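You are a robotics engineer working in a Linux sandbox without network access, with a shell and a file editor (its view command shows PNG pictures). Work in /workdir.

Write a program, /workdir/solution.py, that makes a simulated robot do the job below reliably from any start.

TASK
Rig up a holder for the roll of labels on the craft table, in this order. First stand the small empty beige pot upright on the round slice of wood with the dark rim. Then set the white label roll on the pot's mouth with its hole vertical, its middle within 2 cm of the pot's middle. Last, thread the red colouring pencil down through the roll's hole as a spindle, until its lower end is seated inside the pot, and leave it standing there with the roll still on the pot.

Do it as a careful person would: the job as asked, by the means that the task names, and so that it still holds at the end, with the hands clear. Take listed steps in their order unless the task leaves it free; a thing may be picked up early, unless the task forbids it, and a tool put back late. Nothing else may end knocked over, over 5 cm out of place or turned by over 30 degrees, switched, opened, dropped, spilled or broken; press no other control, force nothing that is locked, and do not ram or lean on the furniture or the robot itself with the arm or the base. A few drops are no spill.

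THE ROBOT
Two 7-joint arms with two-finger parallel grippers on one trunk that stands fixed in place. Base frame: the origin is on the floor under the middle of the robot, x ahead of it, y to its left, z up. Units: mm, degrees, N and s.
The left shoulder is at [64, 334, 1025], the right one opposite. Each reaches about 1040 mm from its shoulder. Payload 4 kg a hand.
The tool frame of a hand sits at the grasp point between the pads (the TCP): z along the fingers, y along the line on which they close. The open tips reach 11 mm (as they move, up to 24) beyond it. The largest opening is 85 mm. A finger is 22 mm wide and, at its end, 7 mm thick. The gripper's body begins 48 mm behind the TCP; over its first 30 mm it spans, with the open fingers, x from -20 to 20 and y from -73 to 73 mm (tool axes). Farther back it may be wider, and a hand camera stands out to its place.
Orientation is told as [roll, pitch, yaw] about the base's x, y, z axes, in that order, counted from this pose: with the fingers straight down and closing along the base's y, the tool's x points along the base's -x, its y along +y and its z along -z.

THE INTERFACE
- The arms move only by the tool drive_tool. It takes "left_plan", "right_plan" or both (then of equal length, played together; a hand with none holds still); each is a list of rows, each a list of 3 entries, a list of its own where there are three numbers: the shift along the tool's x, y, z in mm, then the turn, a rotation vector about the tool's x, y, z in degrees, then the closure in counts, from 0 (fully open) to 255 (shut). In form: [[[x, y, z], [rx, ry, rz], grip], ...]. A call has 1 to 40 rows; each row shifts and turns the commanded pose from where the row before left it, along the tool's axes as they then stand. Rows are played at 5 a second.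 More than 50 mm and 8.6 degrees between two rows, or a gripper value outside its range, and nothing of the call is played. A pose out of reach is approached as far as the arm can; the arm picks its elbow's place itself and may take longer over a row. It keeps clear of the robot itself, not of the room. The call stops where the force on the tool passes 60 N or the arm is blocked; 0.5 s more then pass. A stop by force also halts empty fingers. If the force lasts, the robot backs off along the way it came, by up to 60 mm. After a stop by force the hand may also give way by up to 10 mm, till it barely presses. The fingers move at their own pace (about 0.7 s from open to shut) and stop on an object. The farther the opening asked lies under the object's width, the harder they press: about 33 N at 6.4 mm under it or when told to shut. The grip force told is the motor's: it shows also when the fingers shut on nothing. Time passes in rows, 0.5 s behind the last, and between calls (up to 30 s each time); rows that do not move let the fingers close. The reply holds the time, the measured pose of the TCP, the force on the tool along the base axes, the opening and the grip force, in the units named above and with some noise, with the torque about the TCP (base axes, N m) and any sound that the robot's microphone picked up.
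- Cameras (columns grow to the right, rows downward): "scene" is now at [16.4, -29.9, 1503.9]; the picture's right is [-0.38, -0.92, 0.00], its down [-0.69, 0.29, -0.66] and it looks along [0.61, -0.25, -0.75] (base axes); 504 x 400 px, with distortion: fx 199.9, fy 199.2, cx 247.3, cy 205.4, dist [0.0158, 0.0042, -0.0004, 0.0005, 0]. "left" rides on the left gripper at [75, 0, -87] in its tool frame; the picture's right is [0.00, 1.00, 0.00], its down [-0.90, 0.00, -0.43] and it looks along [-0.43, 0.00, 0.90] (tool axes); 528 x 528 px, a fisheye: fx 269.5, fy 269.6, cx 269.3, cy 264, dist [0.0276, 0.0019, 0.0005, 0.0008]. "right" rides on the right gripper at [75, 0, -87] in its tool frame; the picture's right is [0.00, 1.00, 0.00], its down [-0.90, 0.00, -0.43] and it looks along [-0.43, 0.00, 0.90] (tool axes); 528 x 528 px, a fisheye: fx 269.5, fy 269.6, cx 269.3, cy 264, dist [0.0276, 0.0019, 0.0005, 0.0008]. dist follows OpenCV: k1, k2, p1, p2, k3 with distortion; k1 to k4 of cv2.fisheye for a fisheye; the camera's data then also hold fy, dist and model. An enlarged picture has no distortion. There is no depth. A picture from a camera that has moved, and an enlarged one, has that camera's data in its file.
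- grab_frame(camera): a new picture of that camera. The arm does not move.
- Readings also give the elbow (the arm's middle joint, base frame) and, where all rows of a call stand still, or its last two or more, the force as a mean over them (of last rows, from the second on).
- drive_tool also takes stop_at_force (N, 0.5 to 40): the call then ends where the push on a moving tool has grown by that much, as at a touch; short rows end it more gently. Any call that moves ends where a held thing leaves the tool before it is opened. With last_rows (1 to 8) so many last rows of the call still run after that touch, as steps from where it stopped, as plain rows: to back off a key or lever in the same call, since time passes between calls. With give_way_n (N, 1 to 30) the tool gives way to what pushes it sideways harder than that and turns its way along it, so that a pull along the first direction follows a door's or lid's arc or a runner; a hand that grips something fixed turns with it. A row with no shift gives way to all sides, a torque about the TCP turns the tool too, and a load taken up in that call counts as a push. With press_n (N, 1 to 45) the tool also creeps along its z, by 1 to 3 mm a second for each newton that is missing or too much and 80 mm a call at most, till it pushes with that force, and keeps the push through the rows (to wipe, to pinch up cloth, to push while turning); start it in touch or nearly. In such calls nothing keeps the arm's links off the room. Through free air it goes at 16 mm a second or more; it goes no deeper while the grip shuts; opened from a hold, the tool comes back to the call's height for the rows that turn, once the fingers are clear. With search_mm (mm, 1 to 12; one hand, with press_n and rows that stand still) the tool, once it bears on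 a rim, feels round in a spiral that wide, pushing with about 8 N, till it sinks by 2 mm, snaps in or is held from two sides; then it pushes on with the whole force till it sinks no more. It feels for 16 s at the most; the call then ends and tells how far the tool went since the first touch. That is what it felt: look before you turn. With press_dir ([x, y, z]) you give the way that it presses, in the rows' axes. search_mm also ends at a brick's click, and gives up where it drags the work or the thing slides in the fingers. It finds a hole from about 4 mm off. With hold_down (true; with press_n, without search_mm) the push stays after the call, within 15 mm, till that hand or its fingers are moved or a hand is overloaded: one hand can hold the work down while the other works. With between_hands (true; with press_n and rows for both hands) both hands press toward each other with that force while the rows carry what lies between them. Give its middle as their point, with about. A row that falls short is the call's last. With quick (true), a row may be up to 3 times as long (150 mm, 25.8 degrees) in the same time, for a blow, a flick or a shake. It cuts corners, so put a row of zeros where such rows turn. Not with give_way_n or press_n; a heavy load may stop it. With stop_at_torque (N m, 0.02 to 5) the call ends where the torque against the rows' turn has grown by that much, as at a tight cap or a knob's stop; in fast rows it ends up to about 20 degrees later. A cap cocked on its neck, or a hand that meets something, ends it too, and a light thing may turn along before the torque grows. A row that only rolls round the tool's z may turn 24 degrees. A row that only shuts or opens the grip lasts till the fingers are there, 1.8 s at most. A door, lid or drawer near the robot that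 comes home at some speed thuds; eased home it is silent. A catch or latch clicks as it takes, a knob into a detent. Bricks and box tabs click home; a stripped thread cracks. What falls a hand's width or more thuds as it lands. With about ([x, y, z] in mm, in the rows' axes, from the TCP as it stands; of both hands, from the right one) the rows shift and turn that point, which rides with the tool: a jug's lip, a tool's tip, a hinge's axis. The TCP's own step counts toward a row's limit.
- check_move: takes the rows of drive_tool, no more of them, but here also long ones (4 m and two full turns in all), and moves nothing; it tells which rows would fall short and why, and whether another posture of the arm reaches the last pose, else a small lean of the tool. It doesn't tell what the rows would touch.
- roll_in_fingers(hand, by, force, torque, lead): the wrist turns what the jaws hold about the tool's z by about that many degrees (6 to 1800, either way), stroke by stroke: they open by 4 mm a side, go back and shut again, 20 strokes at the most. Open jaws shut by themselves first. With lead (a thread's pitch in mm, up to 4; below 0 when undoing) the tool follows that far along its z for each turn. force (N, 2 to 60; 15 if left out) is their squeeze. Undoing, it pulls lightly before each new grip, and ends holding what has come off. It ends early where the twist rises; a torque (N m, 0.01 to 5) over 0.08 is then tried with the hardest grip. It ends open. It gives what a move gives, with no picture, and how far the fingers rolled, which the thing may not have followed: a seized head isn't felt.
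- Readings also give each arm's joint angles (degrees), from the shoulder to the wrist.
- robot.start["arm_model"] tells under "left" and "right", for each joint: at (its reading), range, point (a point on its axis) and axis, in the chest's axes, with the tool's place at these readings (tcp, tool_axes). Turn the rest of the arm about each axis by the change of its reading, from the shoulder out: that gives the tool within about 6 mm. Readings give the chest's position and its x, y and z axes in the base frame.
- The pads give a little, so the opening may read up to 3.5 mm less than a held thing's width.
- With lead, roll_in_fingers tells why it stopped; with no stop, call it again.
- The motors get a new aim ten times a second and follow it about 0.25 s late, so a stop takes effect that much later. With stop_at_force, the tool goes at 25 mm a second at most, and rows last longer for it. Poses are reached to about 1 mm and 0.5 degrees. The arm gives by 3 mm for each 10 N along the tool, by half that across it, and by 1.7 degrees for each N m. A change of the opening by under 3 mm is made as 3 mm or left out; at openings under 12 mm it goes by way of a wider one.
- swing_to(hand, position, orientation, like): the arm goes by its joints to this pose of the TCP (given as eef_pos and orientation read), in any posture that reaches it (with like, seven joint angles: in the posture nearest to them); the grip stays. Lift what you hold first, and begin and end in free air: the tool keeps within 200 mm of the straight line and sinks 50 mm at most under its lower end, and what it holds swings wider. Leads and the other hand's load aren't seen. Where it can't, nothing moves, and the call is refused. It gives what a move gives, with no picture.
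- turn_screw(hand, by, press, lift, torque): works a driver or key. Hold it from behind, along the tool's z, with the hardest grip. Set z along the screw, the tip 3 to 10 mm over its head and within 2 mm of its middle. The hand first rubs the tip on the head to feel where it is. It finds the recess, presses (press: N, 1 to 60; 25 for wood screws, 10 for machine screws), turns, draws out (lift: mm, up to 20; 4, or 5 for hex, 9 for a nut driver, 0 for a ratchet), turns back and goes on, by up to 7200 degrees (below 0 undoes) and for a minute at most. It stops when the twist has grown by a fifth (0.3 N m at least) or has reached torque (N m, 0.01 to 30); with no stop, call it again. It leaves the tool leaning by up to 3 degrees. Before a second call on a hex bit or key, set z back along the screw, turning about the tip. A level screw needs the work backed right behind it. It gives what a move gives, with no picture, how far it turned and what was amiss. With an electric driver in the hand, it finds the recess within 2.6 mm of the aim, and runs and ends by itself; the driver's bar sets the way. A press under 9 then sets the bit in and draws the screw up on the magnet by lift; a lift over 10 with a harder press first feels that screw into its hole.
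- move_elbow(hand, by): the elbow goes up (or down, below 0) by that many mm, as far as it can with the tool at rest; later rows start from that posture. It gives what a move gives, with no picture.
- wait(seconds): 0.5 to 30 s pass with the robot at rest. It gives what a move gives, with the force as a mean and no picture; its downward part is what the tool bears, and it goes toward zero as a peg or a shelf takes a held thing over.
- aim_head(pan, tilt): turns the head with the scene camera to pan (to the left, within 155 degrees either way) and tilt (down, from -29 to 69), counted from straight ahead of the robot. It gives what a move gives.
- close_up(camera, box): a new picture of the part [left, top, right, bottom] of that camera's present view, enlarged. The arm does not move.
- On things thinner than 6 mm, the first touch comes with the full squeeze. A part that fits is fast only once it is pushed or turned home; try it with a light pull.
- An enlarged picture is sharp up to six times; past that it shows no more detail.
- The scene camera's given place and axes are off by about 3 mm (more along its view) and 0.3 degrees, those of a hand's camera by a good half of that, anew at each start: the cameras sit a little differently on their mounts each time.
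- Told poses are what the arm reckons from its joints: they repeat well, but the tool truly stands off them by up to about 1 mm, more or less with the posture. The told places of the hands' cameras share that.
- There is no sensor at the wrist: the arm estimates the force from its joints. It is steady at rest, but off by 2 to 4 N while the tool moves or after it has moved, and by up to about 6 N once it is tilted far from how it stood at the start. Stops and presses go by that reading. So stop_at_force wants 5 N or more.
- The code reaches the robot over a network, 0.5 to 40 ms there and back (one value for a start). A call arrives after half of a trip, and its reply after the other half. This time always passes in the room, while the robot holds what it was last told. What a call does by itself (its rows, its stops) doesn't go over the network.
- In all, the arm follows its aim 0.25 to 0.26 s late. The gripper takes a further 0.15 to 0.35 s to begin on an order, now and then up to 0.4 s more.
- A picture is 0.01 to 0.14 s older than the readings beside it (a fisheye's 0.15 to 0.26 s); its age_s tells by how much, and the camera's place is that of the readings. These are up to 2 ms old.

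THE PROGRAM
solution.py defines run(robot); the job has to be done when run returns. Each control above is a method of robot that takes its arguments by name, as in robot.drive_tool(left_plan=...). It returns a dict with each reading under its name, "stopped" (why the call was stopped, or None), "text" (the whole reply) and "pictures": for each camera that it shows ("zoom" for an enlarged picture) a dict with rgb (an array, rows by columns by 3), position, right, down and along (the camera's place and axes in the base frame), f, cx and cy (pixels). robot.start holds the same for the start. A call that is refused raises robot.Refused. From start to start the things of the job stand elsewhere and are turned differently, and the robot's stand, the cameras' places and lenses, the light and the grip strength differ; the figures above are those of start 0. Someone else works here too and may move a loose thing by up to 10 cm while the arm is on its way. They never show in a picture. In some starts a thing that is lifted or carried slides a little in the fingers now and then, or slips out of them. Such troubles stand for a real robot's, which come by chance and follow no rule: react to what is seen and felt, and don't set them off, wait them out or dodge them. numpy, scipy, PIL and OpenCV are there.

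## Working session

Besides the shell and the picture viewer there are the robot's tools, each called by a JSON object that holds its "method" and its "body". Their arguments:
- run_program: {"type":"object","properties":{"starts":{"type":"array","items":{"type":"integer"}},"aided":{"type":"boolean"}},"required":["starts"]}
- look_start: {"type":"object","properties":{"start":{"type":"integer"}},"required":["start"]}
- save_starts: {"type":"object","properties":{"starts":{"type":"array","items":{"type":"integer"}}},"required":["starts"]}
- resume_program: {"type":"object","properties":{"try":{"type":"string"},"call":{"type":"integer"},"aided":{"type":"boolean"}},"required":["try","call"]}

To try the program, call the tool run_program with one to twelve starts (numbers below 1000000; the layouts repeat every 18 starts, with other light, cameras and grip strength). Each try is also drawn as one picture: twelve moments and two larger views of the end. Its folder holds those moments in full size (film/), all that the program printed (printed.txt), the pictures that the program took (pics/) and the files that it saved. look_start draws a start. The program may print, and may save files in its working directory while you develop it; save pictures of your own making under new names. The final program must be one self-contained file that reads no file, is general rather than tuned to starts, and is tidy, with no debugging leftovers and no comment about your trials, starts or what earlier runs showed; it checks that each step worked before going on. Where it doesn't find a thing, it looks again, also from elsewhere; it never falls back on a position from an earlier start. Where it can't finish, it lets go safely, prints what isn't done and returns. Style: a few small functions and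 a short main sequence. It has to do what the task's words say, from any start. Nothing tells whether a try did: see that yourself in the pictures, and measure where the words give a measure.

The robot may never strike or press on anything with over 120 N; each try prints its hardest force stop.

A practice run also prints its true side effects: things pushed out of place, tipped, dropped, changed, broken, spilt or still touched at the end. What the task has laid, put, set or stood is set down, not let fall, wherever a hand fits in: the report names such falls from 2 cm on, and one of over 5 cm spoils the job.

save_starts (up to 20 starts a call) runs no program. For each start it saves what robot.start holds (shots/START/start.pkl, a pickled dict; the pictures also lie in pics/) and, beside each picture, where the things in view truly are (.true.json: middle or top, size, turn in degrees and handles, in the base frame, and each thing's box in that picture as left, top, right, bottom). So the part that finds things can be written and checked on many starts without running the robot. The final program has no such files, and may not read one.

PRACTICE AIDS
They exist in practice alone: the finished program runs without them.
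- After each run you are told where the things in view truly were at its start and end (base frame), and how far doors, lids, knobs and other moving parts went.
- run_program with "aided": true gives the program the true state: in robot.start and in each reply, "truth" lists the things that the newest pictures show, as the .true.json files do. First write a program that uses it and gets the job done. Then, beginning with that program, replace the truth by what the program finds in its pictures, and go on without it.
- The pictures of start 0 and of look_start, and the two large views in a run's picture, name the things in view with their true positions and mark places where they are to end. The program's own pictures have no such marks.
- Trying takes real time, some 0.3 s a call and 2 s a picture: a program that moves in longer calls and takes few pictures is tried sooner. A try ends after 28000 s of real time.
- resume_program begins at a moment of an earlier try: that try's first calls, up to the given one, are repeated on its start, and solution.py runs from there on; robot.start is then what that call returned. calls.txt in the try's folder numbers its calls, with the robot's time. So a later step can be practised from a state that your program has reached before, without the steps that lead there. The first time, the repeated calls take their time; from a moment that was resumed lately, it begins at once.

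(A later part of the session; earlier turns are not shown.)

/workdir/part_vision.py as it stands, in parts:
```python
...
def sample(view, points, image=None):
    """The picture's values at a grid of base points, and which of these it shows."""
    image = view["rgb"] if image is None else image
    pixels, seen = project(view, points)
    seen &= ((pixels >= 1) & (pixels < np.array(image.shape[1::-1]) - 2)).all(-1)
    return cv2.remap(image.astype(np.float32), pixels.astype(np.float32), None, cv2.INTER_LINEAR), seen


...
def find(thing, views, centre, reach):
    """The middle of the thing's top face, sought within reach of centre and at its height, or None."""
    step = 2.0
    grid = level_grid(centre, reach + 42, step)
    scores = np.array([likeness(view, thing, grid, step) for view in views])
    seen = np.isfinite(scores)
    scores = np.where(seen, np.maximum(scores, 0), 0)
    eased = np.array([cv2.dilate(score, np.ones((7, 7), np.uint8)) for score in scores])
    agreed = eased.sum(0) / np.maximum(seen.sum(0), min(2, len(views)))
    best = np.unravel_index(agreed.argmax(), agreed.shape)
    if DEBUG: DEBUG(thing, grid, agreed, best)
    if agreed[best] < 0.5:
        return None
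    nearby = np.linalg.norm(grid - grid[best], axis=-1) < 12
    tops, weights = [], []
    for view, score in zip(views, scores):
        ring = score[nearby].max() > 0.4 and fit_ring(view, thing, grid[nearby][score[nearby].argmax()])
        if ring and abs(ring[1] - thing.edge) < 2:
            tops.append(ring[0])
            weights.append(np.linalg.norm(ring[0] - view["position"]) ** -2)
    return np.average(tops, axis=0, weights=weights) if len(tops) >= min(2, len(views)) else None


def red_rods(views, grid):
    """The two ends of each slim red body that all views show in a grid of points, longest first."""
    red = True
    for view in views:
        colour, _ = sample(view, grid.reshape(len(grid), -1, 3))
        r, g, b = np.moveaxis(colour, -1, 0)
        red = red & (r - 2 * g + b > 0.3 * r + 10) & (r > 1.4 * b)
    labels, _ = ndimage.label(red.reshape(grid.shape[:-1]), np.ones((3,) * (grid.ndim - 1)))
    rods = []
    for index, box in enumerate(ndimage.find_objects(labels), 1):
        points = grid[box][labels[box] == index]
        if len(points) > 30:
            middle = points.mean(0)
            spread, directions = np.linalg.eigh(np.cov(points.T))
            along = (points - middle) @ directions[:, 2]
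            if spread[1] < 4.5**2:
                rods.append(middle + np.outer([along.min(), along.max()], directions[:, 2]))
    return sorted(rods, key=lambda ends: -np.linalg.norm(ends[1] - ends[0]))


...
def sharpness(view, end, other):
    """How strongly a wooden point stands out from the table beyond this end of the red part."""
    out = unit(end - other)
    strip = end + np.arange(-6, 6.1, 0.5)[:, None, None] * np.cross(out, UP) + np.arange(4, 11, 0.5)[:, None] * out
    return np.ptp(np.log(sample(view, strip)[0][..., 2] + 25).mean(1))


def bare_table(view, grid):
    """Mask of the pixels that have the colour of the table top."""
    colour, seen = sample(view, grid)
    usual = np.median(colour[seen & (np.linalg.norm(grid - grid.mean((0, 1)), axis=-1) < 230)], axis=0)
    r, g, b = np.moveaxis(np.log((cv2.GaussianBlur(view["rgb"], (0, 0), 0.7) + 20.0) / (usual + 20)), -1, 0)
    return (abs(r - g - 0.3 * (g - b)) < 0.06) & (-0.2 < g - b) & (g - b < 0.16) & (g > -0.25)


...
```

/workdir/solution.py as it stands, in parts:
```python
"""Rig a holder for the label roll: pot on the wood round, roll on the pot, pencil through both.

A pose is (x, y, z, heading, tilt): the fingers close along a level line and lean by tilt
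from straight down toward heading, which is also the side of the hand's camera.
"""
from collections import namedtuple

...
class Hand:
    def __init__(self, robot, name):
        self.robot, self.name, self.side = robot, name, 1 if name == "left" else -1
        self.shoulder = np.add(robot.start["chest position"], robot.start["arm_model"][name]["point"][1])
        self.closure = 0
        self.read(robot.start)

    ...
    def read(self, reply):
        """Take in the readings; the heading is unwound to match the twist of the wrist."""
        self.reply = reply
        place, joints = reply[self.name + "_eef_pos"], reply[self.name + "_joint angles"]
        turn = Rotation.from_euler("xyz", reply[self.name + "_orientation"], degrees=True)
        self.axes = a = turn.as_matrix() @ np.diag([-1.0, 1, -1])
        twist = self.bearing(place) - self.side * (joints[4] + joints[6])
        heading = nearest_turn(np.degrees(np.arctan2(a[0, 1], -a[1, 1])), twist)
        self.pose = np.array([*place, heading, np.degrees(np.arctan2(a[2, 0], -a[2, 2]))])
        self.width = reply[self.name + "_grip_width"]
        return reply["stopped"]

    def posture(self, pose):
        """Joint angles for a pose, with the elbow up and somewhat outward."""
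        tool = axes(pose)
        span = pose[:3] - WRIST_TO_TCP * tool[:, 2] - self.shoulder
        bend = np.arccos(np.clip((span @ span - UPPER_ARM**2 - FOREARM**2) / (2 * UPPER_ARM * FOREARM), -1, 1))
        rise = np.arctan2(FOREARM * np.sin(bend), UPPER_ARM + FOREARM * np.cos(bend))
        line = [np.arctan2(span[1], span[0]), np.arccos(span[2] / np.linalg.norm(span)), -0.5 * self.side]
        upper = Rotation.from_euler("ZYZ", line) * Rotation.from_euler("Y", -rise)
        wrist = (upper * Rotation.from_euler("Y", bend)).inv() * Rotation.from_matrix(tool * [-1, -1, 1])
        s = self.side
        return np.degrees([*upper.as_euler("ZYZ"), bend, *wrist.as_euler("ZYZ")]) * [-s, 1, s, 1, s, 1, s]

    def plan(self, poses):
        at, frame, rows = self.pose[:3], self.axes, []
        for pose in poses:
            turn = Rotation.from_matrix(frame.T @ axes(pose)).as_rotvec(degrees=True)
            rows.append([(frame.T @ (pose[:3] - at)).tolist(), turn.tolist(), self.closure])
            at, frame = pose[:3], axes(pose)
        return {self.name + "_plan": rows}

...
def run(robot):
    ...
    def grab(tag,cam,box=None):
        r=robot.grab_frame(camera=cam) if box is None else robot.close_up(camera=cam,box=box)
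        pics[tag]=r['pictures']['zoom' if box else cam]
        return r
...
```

```bash
cd /workdir; cat > src.py <<'E'
"""Rig a holder for the label roll: pot on the wood round, roll on the pot, pencil through both.

A pose is (x, y, z, heading, tilt): the fingers close along a level line and lean by tilt from
straight down toward heading, which is also the side of the hand's camera. One hand works while
the other one and the head watch from afar.
"""
from collections import namedtuple
from itertools import product

import cv2
import numpy as np
from scipy import ndimage
from scipy.spatial import cKDTree
from scipy.spatial.transform import Rotation

TABLE = 860.0
TRAVEL = TABLE + 200
WORK_MIDDLE, WORK_REACH = (660.0, 0.0), 450
UPPER_ARM, FOREARM, WRIST_TO_TCP = 420.8, 314.4, 309.5
FULL_OPENING, FINGER_HALF_WIDTH, FINGER_REACH = 85.0, 11.0, 23.5
PENCIL_RED, PENCIL_POINT, PENCIL_RADIUS, PENCIL_HOLD = 143.0, 15.0, 3.5, 19.0
POT_FLOOR = 4.0
UP = np.array([0, 0, 1.0])
SPOKES = np.array([[np.cos(a), np.sin(a), 0] for a in np.linspace(0, 2 * np.pi, 36, endpoint=False)])

# Round things are known by their top faces. edge: the radius of the sharpest ring there.
# marks: (colour channel, darker radius, lighter radius, log contrast), the first across that ring.
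# plain: two radii of like colour.
Thing = namedtuple("Thing", "name radius height edge marks plain")
ROUND = Thing("wood round", 40, 8, 37, ((1, 39, 34, 0.15), (2, 4, 30, 0.4)), None)
COVERED_ROUND = ROUND._replace(marks=ROUND.marks[:1])
POT = Thing("pot", 28, 80, 24.7, ((1, 22, 27, 0.4), (0, 12, 27, 0.5)), None)
ROLL = Thing("label roll", 36, 60, 11.7, ((1, 9, 15, 0.3), (2, 8, 24, 0.4)), (18, 31))
POT_TOP = TABLE + ROUND.height + POT.height
ROLL_TOP = POT_TOP + ROLL.height


class Setback(Exception):
    """A step did not go as meant, and the table has to be looked at anew."""


def require(condition, otherwise):
    if not condition:
        raise Setback(otherwise)


# ---------------------------------------------------------------- geometry

def unit(vector):
    return vector / np.linalg.norm(vector)


def apart(a, b):
    """Level distance."""
    return np.linalg.norm(np.asarray(a)[..., :2] - np.asarray(b)[..., :2], axis=-1)


def at_height(place, z):
    """The point or pose at another height."""
    return np.array([*place[:2], z, *place[3:]], float)


def shifted(pose, by):
    return np.array([*(pose[:3] + by), *pose[3:]])


def axes(pose):
    return Rotation.from_euler("ZY", [pose[-2], -pose[-1]], degrees=True).as_matrix() * [1, -1, -1]


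def nearest_turn(angle, near):
    return near + (angle - near + 180) % 360 - 180


def subdivided(path, step, turn):
    """Poses along a path, at most step apart and turn degrees from each other."""
    poses = [path[0]]
    for a, b in zip(path, path[1:]):
        count = 1 + int(max(np.linalg.norm(b[:3] - a[:3]) / step, np.hypot(*(b[3:] - a[3:])) / turn))
        poses.extend(np.linspace(a, b, count + 1)[1:])
    return poses


def level_grid(centre, reach, step):
    offsets = np.arange(-reach, reach + step / 2, step)
    return centre + np.stack(np.meshgrid(offsets, offsets, [0], indexing="ij"), -1)[:, :, 0]


# ---------------------------------------------------------------- seeing

def project(view, points):
    """Pixels of base points, and whether the gripper and the lens mount leave them in sight."""
    frame = np.array([view["right"], view["down"], view["along"]])
    x, y, z = np.moveaxis((points - view["position"]) @ frame.T, -1, 0)
    r = np.hypot(x, y) + 1e-9
    angle = np.arctan2(r, z)
    t = angle if view.get("model") == "fisheye" else r / np.maximum(z, 1e-3)
    k = view.get("dist", (0, 0))
    scale = t * (1 + k[0] * t**2 + k[1] * t**4) / r
    pixels = np.stack([view["cx"] + view["f"] * scale * x, view["cy"] + view.get("fy", view["f"]) * scale * y], -1)
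    across, down = angle * x / r, angle * y / r
    past_fingers = (down < 0.09) | ((abs(across) < 0.29) & (down < 0.55))
    return pixels - 0.5, (angle < 1.05) & (past_fingers | (view["camera"] == "scene"))


def sample(view, points, image=None):
    """The picture's values at a grid of base points, and which of these it shows."""
    image = view["rgb"] if image is None else image
    pixels, seen = project(view, points)
    seen &= ((pixels >= 1) & (pixels < np.array(image.shape[1::-1]) - 2)).all(-1)
    return cv2.remap(image.astype(np.float32), pixels.astype(np.float32), None, cv2.INTER_LINEAR), seen


def likeness(view, thing, grid, step):
    """For each grid point, how well the thing's marks show all round it (1 at best, nan if unseen)."""
    colour, seen = sample(view, grid)
    shade = np.where(seen[..., None], np.log(colour + 25), np.nan)

    def ring(channel, radius):
        moves = [np.float32([[1, 0, -y], [0, 1, -x]]) for x, y, _ in SPOKES[::2] * radius / step]
        return np.array([cv2.warpAffine(shade[..., channel], move, seen.shape, borderValue=np.nan) for move in moves])

    scores = [np.clip((ring(channel, light) - ring(channel, dark)) / contrast, -1, 1).mean(0)
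              for channel, dark, light, contrast in thing.marks]
    if thing.plain:
        face = np.concatenate([ring(2, radius) for radius in thing.plain])
        scores.append(1.2 - 8 * np.minimum(abs(face - np.median(face, axis=0)), 0.2).mean(0))
    return np.min(scores, axis=0)


def fit_ring(view, thing, top):
    """Middle and seeming radius of the thing's sharpest ring near top in one picture, or None."""
    radii = thing.edge + np.arange(-7, 7.1, 0.2)
    sign = np.sign(thing.marks[0][2] - thing.marks[0][1])
    basis = np.column_stack([SPOKES[:, :2], np.ones(len(SPOKES))])
    for _ in range(3):
        colour, _ = sample(view, top + SPOKES[:, None] * radii[:, None])
        slope = sign * ndimage.gaussian_filter1d(colour[..., 1], 3, order=1, axis=1)
        found = radii[slope.argmax(1)] - thing.edge
        sharp = slope.max(1) > 0.8
        weights = sharp * 1.0
        for slack in (4, 2, 1, 1, 0.7, 0.7):
            fit = np.linalg.lstsq(basis * weights[:, None], found * weights, rcond=None)[0]
            misses = found - basis @ fit
            weights = sharp / (1 + (misses / slack) ** 2)
        top = top + [fit[0], fit[1], 0]
    return (top, thing.edge + fit[2]) if np.mean(sharp & (abs(misses) < 1.2)) > 0.5 else None


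def find(thing, views, centre, reach):
    """The middle of the thing's top face, sought within reach of centre and at its height, or None."""
    step, enough = 2.0, min(2, len(views))
    grid = level_grid(centre, reach + 42, step)
    scores = np.array([likeness(view, thing, grid, step) for view in views])
    eased = [cv2.dilate(np.fmax(score, 0), np.ones((7, 7), np.uint8)) for score in scores]
    seen = np.isfinite(scores)
    agreed = (eased * seen).sum(0) / np.maximum(seen.sum(0), enough)
    while agreed.max() > 0.45:
        nearby = apart(grid, grid[np.unravel_index(agreed.argmax(), agreed.shape)]) < 16
        rings = [(fit_ring(view, thing, grid[nearby][score[nearby].argmax()]), view["position"])
                 for view, score in zip(views, np.fmax(scores, 0)) if score[nearby].max() > 0.4]
        good = [(ring[0], np.linalg.norm(ring[0] - eye) ** -2) for ring, eye in rings
                if ring and abs(ring[1] - thing.edge) < 2]
        if len(good) >= enough:
            return np.average([top for top, _ in good], axis=0, weights=[weight for _, weight in good])
        agreed[nearby] = 0
    return None


def shows_red(view, grid):
    r, g, b = np.moveaxis(sample(view, grid.reshape(len(grid), -1, 3))[0], -1, 0)
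    return ((r - 2 * g + b > 0.3 * r + 10) & (r > 1.4 * b)).reshape(grid.shape[:-1])


def red_rods(views, grid):
    """The two ends of each slim red body that all views show in a grid of points, longest first."""
    red = np.all([shows_red(view, grid) for view in views], axis=0)
    labels, _ = ndimage.label(red, np.ones((3,) * red.ndim))
    rods = []
    for index, box in enumerate(ndimage.find_objects(labels), 1):
        points = grid[box][labels[box] == index]
        if len(points) > 30:
            middle = points.mean(0)
            spread, directions = np.linalg.eigh(np.cov(points.T))
            along = (points - middle) @ directions[:, 2]
            if spread[1] < 4.5**2:
                rods.append(middle + np.outer([along.min(), along.max()], directions[:, 2]))
    return sorted(rods, key=lambda ends: -np.linalg.norm(ends[1] - ends[0]))


def find_pencil(views, centre, reach):
    """The ends of the pencil's red part where it lies on the table, or None."""
    grid = level_grid(at_height(centre, TABLE + PENCIL_RADIUS), reach, max(0.5, reach / 350))
    rods = (ends for view in views for ends in red_rods([view], grid))
    return next((ends for ends in rods if abs(apart(*ends) - PENCIL_RED) < 12), None)


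def pointedness(view, end, other):
    """How strongly a wooden point stands out from the table beyond this end of the red part."""
    out = unit(end - other)
    strip = end + np.arange(-6, 6.1, 0.5)[:, None, None] * np.cross(out, UP) + np.arange(4, 11, 0.5)[:, None] * out
    return np.ptp(np.log(sample(view, strip)[0][..., 2] + 25).mean(1))


def bare_table(view, grid):
    """Mask of the pixels that have the colour of the table top."""
    colour, seen = sample(view, grid)
    usual = np.median(colour[seen & (apart(grid, WORK_MIDDLE) < WORK_REACH / 2)], axis=0)
    r, g, b = np.moveaxis(np.log((cv2.GaussianBlur(view["rgb"], (0, 0), 0.7) + 20.0) / (usual + 20)), -1, 0)
    return (abs(r - g - 0.3 * (g - b)) < 0.06) & (-0.2 < g - b) & (g - b < 0.16) & (g > -0.25)


def map_clutter(views):
    """Points that fill the space on the table behind which the views show no bare table."""
    grid = level_grid(at_height(WORK_MIDDLE, TABLE), WORK_REACH, 5.0)
    masks = [bare_table(view, grid) for view in views]
    heights = np.arange(0, 170, 10)
    free = np.zeros((len(heights), *grid.shape[:2]), int)
    for (layer, height), (view, mask) in product(zip(free, heights), zip(views, masks)):
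        bare, seen = sample(view, grid + height * UP, mask)
        layer += seen & (bare > 0.8)
    labels, _ = ndimage.label(free[0] >= 2)
    top = np.argwhere(labels == np.bincount(labels[labels > 0]).argmax())
    table = cv2.fillConvexPoly(np.zeros(labels.shape, np.uint8), cv2.convexHull(top[:, ::-1].astype(np.int32)), 1)
    layer, row, column = np.nonzero(np.cumprod(free < 2, axis=0) * ndimage.binary_erosion(table, iterations=6))
    return grid[row, column] + heights[layer, None] * UP


# ---------------------------------------------------------------- the hands

class Hand:
    def __init__(self, robot, name):
        self.robot, self.name, self.side = robot, name, 1 if name == "left" else -1
        mount = robot.start["arm_model"][name]["point"][0]
        self.shoulder = robot.start["chest position"] + at_height(mount, 0)
        self.post = np.array([450, 470 * self.side, TABLE + 360, -60 * self.side, 58])
        self.closure = 0
        self.read(robot.start)

    def bearing(self, point):
        return np.degrees(np.arctan2(point[1] - self.shoulder[1], point[0] - self.shoulder[0]))

    def read(self, reply):
        """Take in the readings, with the heading unwound as the wrist is; give why the call stopped."""
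        place, joints = reply[self.name + "_eef_pos"], reply[self.name + "_joint angles"]
        turn = Rotation.from_euler("xyz", reply[self.name + "_orientation"], degrees=True)
        self.axes = a = turn.as_matrix() * [-1, 1, -1]
        twist = self.bearing(place) - self.side * (joints[4] + joints[6])
        heading = nearest_turn(np.degrees(np.arctan2(a[0, 1], -a[1, 1])), twist)
        self.pose = np.array([*place, heading, np.degrees(np.arctan2(a[2, 0], -a[2, 2]))])
        self.width = reply[self.name + "_grip_width"]
        return reply["stopped"]

    def posture(self, pose):
        """Joint angles for a pose, with the elbow up and somewhat outward."""
        tool, s = axes(pose), self.side
        span = pose[:3] - WRIST_TO_TCP * tool[:, 2] - self.shoulder
        bend = np.arccos(np.clip((span @ span - UPPER_ARM**2 - FOREARM**2) / (2 * UPPER_ARM * FOREARM), -1, 1))
        rise = np.arctan2(FOREARM * np.sin(bend), UPPER_ARM + FOREARM * np.cos(bend))
        line = [np.arctan2(span[1], span[0]), np.arccos(unit(span)[2]), -0.5 * s]
        upper = Rotation.from_euler("ZYZ", line) * Rotation.from_euler("Y", -rise)
        wrist = (upper * Rotation.from_euler("Y", bend)).inv() * Rotation.from_matrix(tool * [-1, -1, 1])
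        return np.degrees([*upper.as_euler("ZYZ"), bend, *wrist.as_euler("ZYZ")]) * [-s, 1, s, 1, s, 1, s]

    def strain(self, pose):
        """0 for an easy pose, 1 near the end of the elbow's or the wrist's travel."""
        joints = self.posture(pose)
        return max(0, (32 - joints[3]) / 20, (joints[3] - 122) / 20, (joints[5] - 97) / 20)

    def raised(self, pose, z):
        """The pose at height z, drawn toward the shoulder as far as the arm needs."""
        pose, inward = at_height(pose, z), unit(at_height(self.shoulder - pose[:3], 0))
        for _ in range(25):
            if np.linalg.norm(pose[:3] - WRIST_TO_TCP * axes(pose)[:, 2] - self.shoulder) < 710:
                break
            pose = shifted(pose, 10 * inward)
        return pose

    def rows(self, poses):
        at, frame, rows = self.pose[:3], self.axes, []
        for pose in poses:
            turn = Rotation.from_matrix(frame.T @ axes(pose)).as_rotvec(degrees=True)
            rows.append([(frame.T @ (pose[:3] - at)).tolist(), turn.tolist(), self.closure])
            at, frame = pose[:3], axes(pose)
        return {self.name + "_plan": rows}

    def can_follow(self, path):
        reply = self.robot.check_move(**self.rows(subdivided([self.pose, *path], 400, 40)[1:]))
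        return "fall short" not in reply["text"]

    def move(self, goal, step=40.0, **options):
        """Go straight to the goal, easing in and out, and come to rest; give why it stopped, or None."""
        way = goal - self.pose
        count = int(np.ceil(1.5 * max(np.linalg.norm(way[:3]) / step, np.hypot(*way[3:]) / 7, 0.5)))
        share = np.minimum(np.arange(1, count + 2) / count, 1)
        poses = self.pose + np.outer(share**2 * (3 - 2 * share), way)
        for first in range(0, len(poses), 40):
            stopped = self.read(self.robot.drive_tool(**self.rows(poses[first:first + 40]), **options))
            if stopped:
                return stopped
        return None

    def follow(self, *path, step=40.0, **options):
        for pose in path:
            stopped = self.move(pose, step, **options)
            require(not stopped, f"the {self.name} hand was stopped: {stopped}")
            require(np.linalg.norm(self.pose[:3] - pose[:3]) < 8, f"the {self.name} hand fell short")

    def feel_down(self, z):
        """Sink gently to height z or to a touch; give whether it touched."""
        return bool(self.move(at_height(self.pose, z), 1.2, stop_at_force=6))

    def swing(self, pose):
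        turn = Rotation.from_matrix(axes(pose) * [-1, 1, -1]).as_euler("xyz", degrees=True)
        self.read(self.robot.swing_to(hand=self.name, position=pose[:3].tolist(), orientation=turn.tolist(),
                                      like=self.posture(pose).tolist()))

    def grip(self, opening):
        self.closure = int(np.clip(round(255 * (1 - opening / FULL_OPENING)), 0, 255))
        self.read(self.robot.drive_tool(**{self.name + "_plan": [[[0, 0, 0], [0, 0, 0], self.closure]]}))

    def park(self):
        """Leave upward and take the post from which this hand watches the table."""
        if np.linalg.norm(self.pose - self.post) > 5:
            if self.pose[2] < TRAVEL + 40:
                self.move(self.raised(self.pose, min(self.pose[2] + 70, TRAVEL + 40)))
                self.move(self.raised(self.pose, TRAVEL + 90))
            self.grip(FULL_OPENING)
            self.swing(self.post)


def hand_balls(opening):
    """Balls (x, y, z, radius) in the tool frame that cover fingers, gripper, cameras and wrist."""
    finger = [(opening / 2 + 4, 8, 11), (opening / 2 + 9, -15, 14), (opening / 4 + 35, -42, 18), (50, -68, 20)]
    trunk = [(0, 0, -z, radius) for z, radius in ((70, 28), (105, 40), (150, 47), (200, 47), (255, 50), (310, 55))]
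    return np.array([(0, side * y, z, radius) for side in (1, -1) for y, z, radius in finger]
                    + trunk + [(65, 0, -90, 28), (50, 0, -165, 40)])


def cost(hand, path, balls, obstacles):
    """How hard a path is on the arm, and how near it brings the balls to the obstacles."""
    centres = [pose[:3] + balls[:, :3] @ axes(pose).T for pose in subdivided(path, 25, 15)]
    gaps = obstacles.query(centres, distance_upper_bound=90)[0].min(0) - balls[:, 3]
    return 2 * max(map(hand.strain, path)) ** 3 + np.sum(np.maximum(1 - gaps / 25, 0) ** 3)


# ---------------------------------------------------------------- the table as a whole

class Bench:
    """The robot's hands and cameras, and where the things were last seen."""

    def __init__(self, robot):
        self.robot = robot
        self.hands = [Hand(robot, "left"), Hand(robot, "right")]
        self.tops, self.pencil = {}, None
        for hand in self.hands:
            hand.park()
        robot.aim_head(pan=0, tilt=46)
        self.posts = [self.snap(camera) for camera in ("scene", "left", "right")]

    def snap(self, camera):
        return dict(self.robot.grab_frame(camera=camera)["pictures"][camera], camera=camera)

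    def watch(self, centre, reach, busy=None):
        """Enlarged views of the space round centre from the head and from the hands that are not busy."""
        views = []
        for post in self.posts:
            if busy is None or post["camera"] != busy.name:
                pixels, _ = project(post, centre + reach * np.vstack([SPOKES, UP * 0.7, UP * -0.7]))
                box = np.clip([pixels.min(0), pixels.max(0)], 0, post["rgb"].shape[1::-1]).astype(int).ravel()
                reply = self.robot.close_up(camera=post["camera"], box=box.tolist())
                views.append(dict(reply["pictures"]["zoom"], camera=post["camera"]))
        return views

    def overfly(self):
        """Views of the table from above, by both hands."""
        views = []
        for hand in self.hands:
            for x in (400, 640):
                hand.swing(np.array([x, 130 * hand.side, TABLE + 310, -15 * hand.side, 20]))
                views.append(self.snap(hand.name))
            hand.park()
        return views

    def take_stock(self):
        """Find the things; give how many of the job's three steps are done."""
        views = self.watch(at_height(WORK_MIDDLE, TABLE + 30), WORK_REACH) + self.overfly()
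        self.tops, self.pencil = {}, find_pencil(views, WORK_MIDDLE, WORK_REACH)

        def seek(thing, z, near=WORK_MIDDLE, reach=WORK_REACH):
            top = find(thing, views, at_height(near, z), reach)
            if top is not None:
                self.tops[thing.name] = top
            return top is not None

        stacked = seek(ROLL, ROLL_TOP)
        if stacked:
            self.tops[POT.name] = at_height(self.tops[ROLL.name], POT_TOP)
        else:
            require(seek(ROLL, TABLE + ROLL.height), "the label roll is not to be seen upright")
            require(seek(POT, TABLE + POT.height + ROUND.height / 2), "the pot is not to be seen upright")
        pot = self.tops[POT.name]
        require(seek(COVERED_ROUND, TABLE + ROUND.height, pot, 50) or seek(ROUND, TABLE + ROUND.height),
                "the wood round is not to be seen")
        offset = apart(pot, self.tops[ROUND.name])
        pot[2] = POT_TOP if offset < ROUND.radius else TABLE + POT.height
        self.clutter = self.without_things(map_clutter(views))
        if stacked:
            return 3 if self.pencil is None and is_threaded(self) else 2
        return int(offset < ROUND.radius - POT.radius)

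    def without_things(self, points):
        for thing in (ROUND, POT, ROLL):
            points = points[apart(points, self.tops[thing.name]) > thing.radius + 22]
        if self.pencil is not None:
            line = np.linspace(*self.pencil, 30)
            points = points[apart(points[:, None], line).min(1) > 14]
        return points

    def obstacles(self, but=None):
        """The clutter and the walls of the round things, save the one in hand."""
        walls = [self.tops[thing.name] + thing.radius * SPOKES - depth * UP
                 for thing in (ROUND, POT, ROLL) if thing != but for depth in range(0, thing.height, 6)]
        return cKDTree(np.vstack([self.clutter, *walls]))


# ---------------------------------------------------------------- stacking pot and roll

def holding(top, stance):
    """The pose that holds a round thing a little under its top; stance is (heading, tilt)."""
    return np.array([*(top - 22 * UP - 3 * axes(stance)[:, 2]), *stance])


def way_down(hand, pose):
    """From the travelling height, by way of a stop just over the thing, to the pose that holds it."""
    return [hand.raised(pose, TRAVEL), shifted(pose, 55 * UP), pose]


def best_stance(hand, top, tilt, obstacles):
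    """Cost and stance of the best way down to a thing with this top."""
    options = []
    for offset in range(-75, 76, 15):
        stance = (hand.bearing(top) + offset, tilt)
        path = way_down(hand, holding(top, stance))
        options.append((cost(hand, path, hand_balls(FULL_OPENING), obstacles) + (offset / 150) ** 2, stance))
    return min(options)


def carry_route(hand, thing, start, end, obstacles):
    """The lowest clear route for a held thing: up, to just short of its support, and over that."""
    rim = (start[:3] + (22 - thing.height) * UP + 3 * axes(start)[:, 2] + thing.radius * SPOKES[::4] - start[:3])
    balls = np.vstack([hand_balls(2 * thing.radius), np.column_stack([rim @ axes(start), np.zeros(len(rim))])])
    short = end + (start - end) * min(1, 105 / max(apart(start, end), 1))
    routes = []
    for lift in (25, 60, 105, 160):
        low = max(TABLE + thing.height - 22 + lift, start[2] + 5)
        high = max(low, end[2] + 17)
        route = [at_height(start, low), at_height(short, low), at_height(short, high), at_height(end, high)]
        routes.append((cost(hand, route, balls, obstacles) + lift / 300, route))
    return min(routes, key=lambda option: option[0])[1]


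def plan_stacking(bench, thing, support, obstacles):
    """The hand and its stances for taking the thing and for setting it on the support."""
    top, goal = bench.tops[thing.name], bench.tops[support.name] + thing.height * UP
    plans = []
    for hand, tilt in product(bench.hands, range(20, 81, 10)):
        (pick_cost, pick), (place_cost, place) = (best_stance(hand, at, tilt, obstacles) for at in (top, goal))
        plans.append((pick_cost + place_cost + ((tilt - 40) / 100) ** 2, hand, pick, place))
    for _, hand, pick, place in sorted(plans, key=lambda plan: plan[0])[:8]:
        to_pick, to_place = way_down(hand, holding(top, pick)), way_down(hand, holding(goal, place))
        route = carry_route(hand, thing, to_pick[-1], to_place[-1], obstacles)
        if hand.can_follow([to_place[0], *to_pick, *route, to_place[-1]]):
            return hand, pick, place
    raise Setback(f"no hand can bring the {thing.name} to the {support.name}")


def look_closely(bench, hand, thing, top):
    """The thing's top as the working hand's camera sees it, if it is still about where it was."""
    found = find(thing, [bench.snap(hand.name)], top, 20)
    require(found is not None and apart(found, top) < 20, f"the {thing.name} is no longer where it was")
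    return found


def pick_up(bench, hand, thing, stance):
    top = bench.tops[thing.name]
    for stop in range(2):
        hand.follow(way_down(hand, holding(top, stance))[stop])
        top = look_closely(bench, hand, thing, top)
    _, over, pose = way_down(hand, holding(top, stance))
    hand.follow(over)
    hand.follow(pose, step=5, stop_at_force=8)
    require(apart(look_closely(bench, hand, thing, top), top) < 5, f"the {thing.name} is not between the fingers")
    hand.grip(2 * thing.radius - 5)
    require(hand.width > 2 * thing.radius - 4, f"the fingers missed the {thing.name}")
    return top


def held_top(bench, hand, thing):
    """The middle of the held thing's top; how large its ring looks tells how far it is."""
    view = bench.snap(hand.name)
    ring = fit_ring(view, thing, hand.pose[:3] + 22 * UP + 3 * hand.axes[:, 2])
    require(ring, f"the {thing.name} is not in the hand")
    return view["position"] + (ring[0] - view["position"]) * thing.edge / ring[1]


def set_down(bench, hand, thing, goal):
    """Lower the held thing until it stands with its top at goal, and let go."""
    shift = goal - held_top(bench, hand, thing)
    end = shifted(hand.pose, shift)
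    hand.follow(at_height(end, hand.pose[2]), step=10)
    hand.follow(shifted(end, 7 * UP), step=5, stop_at_force=8)
    require(hand.feel_down(end[2] - 7), f"nothing bears the {thing.name}")
    hand.grip(FULL_OPENING)
    hand.follow(shifted(hand.pose, 55 * UP), step=15)


def stack(bench, thing, support):
    obstacles = bench.obstacles(but=thing)
    hand, pick, place = plan_stacking(bench, thing, support, obstacles)
    seat = bench.tops[support.name]
    hand.follow(way_down(hand, holding(seat + thing.height * UP, place))[0])
    seat = look_closely(bench, hand, support, seat)
    top = pick_up(bench, hand, thing, pick)
    for _ in range(3):
        route = carry_route(hand, thing, hand.pose, holding(seat + thing.height * UP, place), obstacles)
        hand.follow(*route[:3], step=25)
        seen = find(support, bench.watch(seat, 140, busy=hand), seat, 110)
        require(seen is not None, f"the {support.name} is not to be seen")
        if apart(seen, seat) < 9:
            break
        seat = seen
    hand.follow(route[3], step=25)
    set_down(bench, hand, thing, seat + thing.height * UP)


# ---------------------------------------------------------------- threading the pencil

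def whole_pencil(red_ends):
    """Blunt end and point, from the ends of the red part given in that order."""
    return red_ends + np.outer([0, PENCIL_POINT], unit(red_ends[1] - red_ends[0]))


def pinching(held, free, tilt, near):
    """The pose that pinches the lying pencil at its held end, with the camera beyond that end."""
    out = unit(held - free)
    stance = (nearest_turn(np.degrees(np.arctan2(out[1], out[0])), near), tilt)
    tool = axes(stance)
    tip = held - PENCIL_HOLD * out + FINGER_HALF_WIDTH * tool[:, 0]
    tip[2] = TABLE + FINGER_HALF_WIDTH * abs(tool[2, 0])
    return np.array([*(tip - FINGER_REACH * tool[:, 2]), *stance])


def bringing(tip, place, stance):
    """The pose that has the point tip of the tool frame at place."""
    return np.array([*(place - axes(stance) @ tip), *stance])


def pencil_route(hand, pinch, free, hole, offset):
    """From the pinch up, round and upright to over the hole, and down to the pot's floor."""
    tip = (free - pinch[:3]) @ axes(pinch)
    stance = (hand.bearing(hole) + offset, pinch[4] + 90)
    over = bringing(tip, hole + 20 * UP, stance)
    turning = hand.raised(np.array([*(pinch + over)[:3] / 2, stance[0], 35]), TRAVEL + 90)
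    seated = bringing(tip, at_height(hole, TABLE + ROUND.height + POT_FLOOR), stance)
    return [hand.raised(pinch, pinch[2] + 60), hand.raised(pinch, TRAVEL), turning, over, seated]


def plan_threading(bench, ends):
    """The hand, the end to hold (0 or 1), its pinch and its stance over the hole."""
    obstacles, hole, balls, plans = bench.obstacles(), bench.tops[ROLL.name], hand_balls(20), []
    for hand, end, tilt in product(bench.hands, (0, 1), (0, -10, -20, 6, 12)):
        pinch = pinching(ends[end], ends[1 - end], tilt, hand.bearing(ends[end]))
        routes = {offset: pencil_route(hand, pinch, ends[1 - end], hole, offset) for offset in range(-60, 61, 15)}
        last_cost, offset = min((cost(hand, route[3:], balls[1:], obstacles) + (offset / 150) ** 2, offset)
                                for offset, route in routes.items())
        first_cost = cost(hand, [pinch, *routes[offset][:3]], balls, obstacles)
        awkward = 0.8 * end + (tilt / 30) ** 2 + max(tilt, 0) / 40
        plans.append((first_cost + last_cost + awkward, hand, end, pinch, offset))
    for _, hand, end, pinch, offset in sorted(plans, key=lambda plan: plan[0])[:8]:
        for turn in sorted((0, 360, -360), key=lambda turn: abs(pinch[3] + turn - hand.bearing(pinch)))[:2]:
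            wound = pinch + [0, 0, 0, turn, 0]
            route = pencil_route(hand, wound, ends[1 - end], hole, offset)
            if hand.can_follow([route[1], route[0], wound, *route]):
                return hand, end, wound, offset
    raise Setback("no hand can bring the pencil to the roll")


def pinch_pencil(bench, hand, red_ends, end, pinch):
    """Take the pencil by one end; give where its other end lies."""
    for z in (TRAVEL, pinch[2] + 60):
        hand.follow(hand.raised(pinch, z))
        seen = find_pencil([bench.snap(hand.name)], red_ends.mean(0), 110)
        require(seen is not None and apart(seen.mean(0), red_ends.mean(0)) < 20, "the pencil is no longer where it was")
        red_ends = seen if apart(seen[0], red_ends[0]) < apart(seen[1], red_ends[0]) else seen[::-1]
        ends = whole_pencil(red_ends)
        pinch = pinching(ends[end], ends[1 - end], pinch[4], pinch[3])
    hand.grip(24)
    hand.follow(shifted(pinch, 25 * UP))
    hand.follow(shifted(pinch, 5 * UP), step=5, stop_at_force=8)
    hand.feel_down(pinch[2] - 3)
    hand.move(shifted(hand.pose, 1.5 * UP))
    hand.grip(0)
    require(4 < hand.width < 10, "the fingers missed the pencil")
    return ends[1 - end]


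def views_on_hole(bench, hole, centre, reach, busy=None):
    """Views from afar, each shifted so that it shows the roll's hole at hole."""
    views = []
    for view in bench.watch(centre, reach, busy):
        seen = find(ROLL, [view], hole, 14)
        if seen is not None:
            views.append(dict(view, position=view["position"] + hole - seen))
    return views


def rod_over(views, hole, heights):
    """Lower and upper end of the longest red rod at these heights over the hole, or None."""
    rods = red_rods(views, np.array([level_grid(hole + height * UP, 60, 1.5) for height in heights]))
    return rods[0][np.argsort(rods[0][:, 2])] if rods else None


def aim_pencil(bench, hand, hole, bare):
    """Bring the pencil upright over the hole; bare is its length under the red part. Give its lower end."""
    for _ in range(4):
        views = views_on_hole(bench, hole, hole + 70 * UP, 125, busy=hand)
        rod = rod_over(views, hole, np.arange(2, 150, 1.5)) if len(views) == 2 else None
        require(rod is not None and rod[1, 2] - rod[0, 2] > 50, "the pencil is not to be seen over the roll")
        down = unit(rod[0] - rod[1])
        low = rod[0] + bare * down
        lean = np.degrees(np.arcsin(down @ np.cross(UP, hand.axes[:, 1])))
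        if apart(low, hole) < 2 and abs(lean) < 2:
            return low
        stance = (hand.pose[3], hand.pose[4] - lean)
        hand.follow(bringing((low - hand.pose[:3]) @ hand.axes, hole + 15 * UP, stance), step=10)
    raise Setback("the pencil does not stay over the hole")


def thread(bench):
    require(bench.pencil is not None, "the red pencil is not to be seen")
    views = bench.watch(bench.pencil.mean(0), 110)
    rods = [(view, find_pencil([view], bench.pencil.mean(0), 110)) for view in views]
    way = bench.pencil[1] - bench.pencil[0]
    vote = sum(np.sign((rod[1] - rod[0]) @ way) * (pointedness(view, *rod[::-1]) - pointedness(view, *rod))
               for view, rod in rods if rod is not None)
    red_ends = bench.pencil if vote > 0 else bench.pencil[::-1]
    hand, end, pinch, offset = plan_threading(bench, whole_pencil(red_ends))
    free = pinch_pencil(bench, hand, red_ends, end, pinch)
    hole = bench.tops[ROLL.name]
    hand.follow(*pencil_route(hand, hand.pose, free, hole, offset)[:-1], step=25)
    low = aim_pencil(bench, hand, hole, 0 if end else PENCIL_POINT)
    entered = hand.pose[2] - (low[2] - hole[2]) - 10
    seated = hand.pose[2] - (low[2] - TABLE - ROUND.height - POT_FLOOR)
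    hand.follow(at_height(hand.pose, entered), step=2, stop_at_force=6)
    hand.follow(at_height(hand.pose, seated + 8), step=5, stop_at_force=6)
    hand.feel_down(seated - 3)
    hand.grip(35)
    hand.follow(shifted(hand.pose, 45 * UP), step=8)


def is_threaded(bench):
    hole = bench.tops[ROLL.name]
    views = bench.watch(hole, 70)
    return sum(shows_red(view, level_grid(hole, 16, 1.0)).sum() > 20 for view in views) >= 2


def run(robot):
    bench = Bench(robot)
    steps = [lambda: stack(bench, POT, ROUND), lambda: stack(bench, ROLL, POT), lambda: thread(bench)]
    done = 0
    for _ in range(6):
        try:
            done = bench.take_stock()
            if done == len(steps):
                print("The holder is rigged.")
                return
            steps[done]()
        except (Setback, robot.Refused) as setback:
            print("Setback:", setback)
        for hand in bench.hands:
            hand.park()
    print("Not done:", done)
E
cat > dbg.py <<'E'


# ================= development logging (not part of the final program)
import functools, pickle, traceback
_LOG = open("log.txt", "w")
_S = {"t": 0, "truth": {}}
def _r(x):
    if isinstance(x, np.ndarray): return np.round(x, 1).tolist()
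    if isinstance(x, (float, np.floating)): return round(float(x), 1)
    if isinstance(x, Thing): return x.name
    if isinstance(x, Hand): return x.name
    if isinstance(x, (list, tuple)): return [_r(v) for v in x]
    if isinstance(x, dict): return x.get("camera", "dict")
    if isinstance(x, (Bench, cKDTree)): return "."
    return x
def _log(*a): print(f"[{_S['t']:6.1f}]", *a, file=_LOG, flush=True)
def _wrap(name, args=True):
    f = globals()[name]
    @functools.wraps(f)
    def g(*a, **k):
        out = f(*a, **k)
        _log(name, _r(a) if args else "", "->", _r(out))
        return out
    globals()[name] = g
for _n in _WRAPPED if "_WRAPPED" in globals() else "find find_pencil plan_stacking plan_threading held_top rod_over aim_pencil is_threaded pointedness carry_route".split():
    if _n in globals(): _wrap(_n)
class _Proxy:
    def __init__(s, robot): s._r = robot; s.start = robot.start; s.Refused = robot.Refused; s.n = 0
    def __getattr__(s, name):
        f = getattr(s._r, name)
        def g(**k):
            s.n += 1
            try: r = f(**k)
            except Exception as e:
                _log(f"#{s.n}", name, "REFUSED", e); raise
            _S["t"] = r.get("time", _S["t"])
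            h = k.get("hand") or ("left" if "left_plan" in k else "right" if "right_plan" in k else None)
            if name == "check_move": _log(f"#{s.n}", name, h, r["text"][:260])
            elif h:
                opts = {a: b for a, b in k.items() if a in ("stop_at_force",)}
                extra = [l for l in r["text"].split("\n") if "sound" in l or "hear" in l or "micro" in l]
                _log(f"#{s.n}", name, h[0], r[h + "_eef_pos"], r[h + "_orientation"], "q", [round(q) for q in r[h + "_joint angles"]], "F", r[h + "_wrist_force"], "w", r[h + "_grip_width"], r[h + "_finger_force"], opts or "", r["stopped"] or "", extra or "")
            else: _log(f"#{s.n}", name, k)
            seen = set()
            for t in r.get("truth") or []:
                if t["name"] in ("stir stick pot", "wood round", "label roll") or (t["name"] == "colouring pencil" and t["name"] not in seen):
                    seen.add(t["name"]); v = (t["centre"], t.get("yaw"), t.get("tilt"), t.get("foot_top_z"))
                    if _S["truth"].get(t["name"]) != v:
                        _S["truth"][t["name"]] = v; _log("      TRUE", t["name"], *v)
            return r
        return g
_run = run
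def run(robot):
    try: _run(_Proxy(robot))
    except Exception:
        _log(traceback.format_exc()); raise
E
cat > build.sh <<'E'
#!/bin/sh
cat src.py dbg.py > solution.py && python3 -m py_compile solution.py
E
chmod +x build.sh; ./build.sh
```

```text
(no output)
```

{"method": "run_program", "body": {"starts": [0], "aided": true}}

```text
start 0: the program ran to its end; ended at 329 s after 140 calls; force stops 0; side effects: none; picture: runs/005_start0/film.png
truly, at the start (base frame, mm): stir stick pot middle [874.0, -225.0, 900.0], turned -111.0 degrees; wood round middle [669.0, -209.0, 864.0], turned -174.0 degrees; label roll middle [425.0, -78.0, 890.0], turned 43.0 degrees; colouring pencil middle [600.0, -68.0, 863.0], turned 11.0 degrees; pencil sharpener crank middle [323.0, 70.0, 954.0], turned to 0.0 degrees (shut 0.0, open 360.0); pencil sharpener middle [390.0, 70.0, 922.0], turned 0.0 degrees; gold foil seal middle [360.0, 220.0, 874.0], turned -180.0 degrees; gold foil seal middle [420.0, 220.0, 874.0], turned -180.0 degrees; foil seal rack middle [420.0, 220.0, 867.0], turned -180.0 degrees; gold foil seal middle [480.0, 220.0, 874.0], turned -180.0 degrees; colouring pencil middle [589.0, 53.0, 863.0], turned -180.0 degrees; colouring pencil middle [589.0, 81.0, 863.0], turned -180.0 degrees
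truly, at the end (base frame, mm): stir stick pot middle [874.0, -225.0, 900.0], turned -111.0 degrees; wood round middle [669.0, -209.0, 864.0], turned -174.0 degrees; label roll middle [425.0, -78.0, 890.0], turned 43.0 degrees; colouring pencil middle [600.0, -68.0, 863.0], turned 11.0 degrees; seal embosser lever middle [390.0, 465.0, 993.0], turned to -0.0 degrees (shut 0.0, open 55.0); seal embosser middle [390.0, 420.0, 888.0], turned 0.0 degrees; roller embosser crank middle [730.0, 306.0, 995.0], turned to 0.0 degrees (shut 0.0, open 360.0); roller embosser roller middle [730.0, 420.0, 923.0], turned to -0.0 degrees (shut 0.0, open 360.0); roller embosser middle [730.0, 420.0, 927.0], turned 90.0 degrees; gold foil seal middle [420.0, 220.0, 874.0], turned -180.0 degrees; gold foil seal middle [480.0, 220.0, 874.0], turned -180.0 degrees; foil seal rack middle [420.0, 220.0, 867.0], turned -180.0 degrees; gold foil seal middle [360.0, 220.0, 874.0], turned -180.0 degrees
truly, parts that move: pencil sharpener crank turns from 0 (shut) to 360 (open) degrees: 0 at the start, 0 to 0 on the way, 0 at the end; seal embosser lever turns from 0 (shut) to 55 (open) degrees: -0 at the start, -0 to -0 on the way, -0 at the end; roller embosser crank turns from 0 (shut) to 360 (open) degrees: 0 at the start, 0 to 0 on the way, 0 at the end; roller embosser roller turns from 0 (shut) to 360 (open) degrees: -0 at the start, -0 to -0 on the way, -0 at the end
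Setback: the wood round is no longer where it was
Setback: the wood round is no longer where it was
Setback: the wood round is no longer where it was
Setback: the wood round is no longer where it was
Setback: the wood round is no longer where it was
Setback: the wood round is no longer where it was
Not done: 0
```

```bash
cd /workdir; head -42 runs/005_start0/log.txt | cut -c1-230; ls runs/005_start0/pics | grep png | head -16 | tr '\n' ' '
```

```text
[   1.3] #1 drive_tool l [374.2, 35.6, 1253.3] [-0.1, -0.1, 0.0] q [43, 21, 0, 41, 0, 117, 137] F [0.0, 0.0, 0.0] w 85.1 0.1   
[   1.3]       TRUE stir stick pot [874.0, -225.0, 900.0] -111.0 0 [860.0, 940.0]
[   1.3]       TRUE wood round [669.0, -209.0, 864.0] -174.0 0 [860.0, 868.0]
[   1.3]       TRUE label roll [425.0, -78.0, 890.0] 43.0 0 [860.0, 920.0]
[   1.3]       TRUE colouring pencil [600.0, -68.0, 863.0] 11.0 0 [860.0, 867.0]
[   7.7] #2 swing_to l [449.9, 470.0, 1220.0] [0.2, 57.8, 120.0] q [-88, 28, -55, 76, -35, 93, 95] F [-2.0, 1.4, 2.5] w 85.1 0.0   
[   8.5] #3 drive_tool r [392.9, -238.1, 1154.0] [0.0, 0.0, 0.0] q [-45, 21, -87, 81, 22, 98, 140] F [0.2, -0.9, 0.5] w 85.1 0.0   
[  12.0] #4 swing_to r [449.8, -470.4, 1219.7] [-0.3, 58.2, -120.2] q [-88, 28, -55, 77, -35, 93, 95] F [-0.9, 0.2, 1.1] w 85.1 0.1   
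[  13.3] #5 aim_head {'pan': 0, 'tilt': 46}
[  13.3] #6 grab_frame {'camera': 'scene'}
[  13.3] #7 grab_frame {'camera': 'left'}
[  13.3] #8 grab_frame {'camera': 'right'}
[  13.3] #9 close_up {'camera': 'scene', 'box': [137, 129, 356, 307]}
[  13.3] #10 close_up {'camera': 'left', 'box': [114, 50, 454, 358]}
[  13.3] #11 close_up {'camera': 'right', 'box': [82, 51, 422, 358]}
[  21.0] #12 swing_to l [400.1, 130.0, 1170.0] [-0.2, 19.9, 164.9] q [-47, 15, -102, 88, 27, 80, -40] F [1.0, 1.2, 0.3] w 85.1 0.0   
[  21.0] #13 grab_frame {'camera': 'left'}
[  24.5] #14 swing_to l [640.1, 129.9, 1170.1] [0.2, 19.8, 165.1] q [3, 33, -40, 48, 27, 86, -17] F [1.1, 1.1, -0.7] w 85.1 0.1   
[  24.5] #15 grab_frame {'camera': 'left'}
[  25.3] #16 drive_tool l [640.2, 129.9, 1169.8] [0.2, 19.8, 165.1] q [3, 33, -40, 48, 27, 86, -17] F [0.9, 1.0, -0.7] w 85.1 0.0   
[  31.7] #17 swing_to l [450.2, 470.3, 1219.8] [-0.3, 58.1, 119.8] q [-88, 28, -56, 77, -35, 92, 96] F [-2.2, 2.2, 2.3] w 85.1 0.1   
[  39.2] #18 swing_to r [400.0, -130.0, 1169.9] [0.2, 19.8, -165.0] q [-47, 14, -102, 88, 27, 79, -39] F [1.1, -1.1, -0.4] w 85.1 0.1   
[  39.2] #19 grab_frame {'camera': 'right'}
[  42.7] #20 swing_to r [639.3, -130.3, 1169.8] [-0.3, 19.8, -165.4] q [2, 33, -40, 48, 27, 86, -17] F [-0.9, -2.4, 0.0] w 85.1 0.0   
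[  42.7] #21 grab_frame {'camera': 'right'}
[  43.5] #22 drive_tool r [640.4, -130.1, 1169.5] [-0.3, 19.8, -165.4] q [3, 33, -40, 48, 27, 86, -17] F [-0.2, -2.6, 1.4] w 85.1 0.1   
[  49.8] #23 swing_to r [449.7, -470.4, 1219.8] [-0.1, 57.8, -120.2] q [-88, 28, -56, 77, -35, 92, 95] F [-0.3, 1.0, 0.5] w 85.1 0.0   
[  49.8] find_pencil [['scene', 'left', 'right', 'left', 'left', 'right', 'right'], [660.0, 0.0], 450] -> [[678.0, -49.9, 863.5], [540.9, -78.0, 863.5]]
[  49.8] find ['label roll', ['scene', 'left', 'right', 'left', 'left', 'right', 'right'], [660.0, 0.0, 1008.0], 450] -> None
[  49.8] find ['label roll', ['scene', 'left', 'right', 'left', 'left', 'right', 'right'], [660.0, 0.0, 920.0], 450] -> [425.5, -78.7, 920.0]
[  49.8] find ['pot', ['scene', 'left', 'right', 'left', 'left', 'right', 'right'], [660.0, 0.0, 944.0], 450] -> [873.7, -225.5, 944.0]
[  49.8] find ['wood round', ['scene', 'left', 'right', 'left', 'left', 'right', 'right'], [873.7, -225.5, 868.0], 50] -> None
[  49.8] find ['wood round', ['scene', 'left', 'right', 'left', 'left', 'right', 'right'], [660.0, 0.0, 868.0], 450] -> [669.9, -210.8, 868.0]
[  49.8] carry_route ['right', 'pot', [870.7, -225.1, 918.5, -7.7, 80.0], [667.6, -212.8, 926.5, 41.0, 80.0], '.'] -> [[870.7, -225.1, 1078.0, -7.7, 80.0], [772.4, -219.1, 1078.0, 15.9, 80.0], [772.4, -219.1, 1078.0, 15.9, 80.0], 
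[  49.8] #24 check_move right every row is in reach
[  49.8] plan_stacking ['.', 'pot', 'wood round', '.'] -> ['right', [-7.7, 80], [41.0, 80]]
[  59.0] #25 drive_tool r [668.1, -211.7, 1061.6] [1.3, 80.3, -137.7] q [-47, 44, -52, 115, -120, 35, 173] F [-1.4, -0.6, 1.0] w 85.1 0.1   
[  59.0] #26 grab_frame {'camera': 'right'}
[  59.0] find ['wood round', ['right'], [669.9, -210.8, 868.0], 20] -> None
[  60.2] #27 drive_tool r [668.9, -211.9, 1100.4] [-0.6, 80.0, -139.5] q [-48, 38, -52, 113, -114, 33, 161] F [-1.1, -1.0, 0.1] w 85.1 0.0   
[  61.3] #28 drive_tool r [668.0, -212.1, 1150.0] [-0.7, 80.2, -139.6] q [-52, 34, -58, 110, -105, 30, 148] F [-2.5, -0.7, 1.0] w 85.1 0.1   
[  62.0] #29 drive_tool r [668.0, -212.0, 1149.5] [-1.0, 80.2, -140.0] q [-52, 34, -58, 110, -106, 30, 148] F [-2.6, -0.7, 1.0] w 85.1 0.0   
000_left.png 000_right.png 000_scene.png 008_scene.png 009_left.png 010_right.png 011_zoom.png 012_zoom.png 013_zoom.png 016_left.png 018_left.png 024_right.png 026_right.png 033_right.png 040_zoom.png 041_zoom.png 
```

```bash
cd /workdir; cat > off.py <<'E'
import glob,json,pickle,sys,re,time
exec(open('src.py').read())
def load(f,camera=None):
    p=json.load(open(f.replace('.png','.json')))
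    p={k:(np.array(v) if isinstance(v,list) else v) for k,v in p.items()}
    p['rgb']=cv2.imread(f)[...,::-1].copy()
    pos=p['position']
    p['camera']='scene' if pos[2]>1450 else 'hand'
    return p
def pics(run): return sorted(f for f in glob.glob(f'runs/{run}/pics/*.png'))
def hmap(C,scale=3):
    H=np.zeros((181,181))
    for p in C: 
        i,j=int((p[0]-210)/5+.5),int((p[1]+450)/5+.5); H[i,j]=max(H[i,j],p[2]-850)
    return cv2.resize(cv2.applyColorMap((H*255/180).astype(np.uint8),cv2.COLORMAP_TURBO)[::-1,::-1],None,fx=scale,fy=scale,interpolation=0)
E
cat > t1.py <<'E'
exec(open('off.py').read())
V=[load(f) for f in pics('005_start0')[6:13]]
C=map_clutter(V)
g=level_grid(at_height(WORK_MIDDLE,TABLE),450,5/3)
im=sample(V[0],g)[0][::-1,::-1,::-1].astype(np.uint8)
cv2.imwrite('pics/a.png',np.hstack([hmap(C)[:541,:541],im]))
E
python3 t1.py
```

```text
(no output)
```

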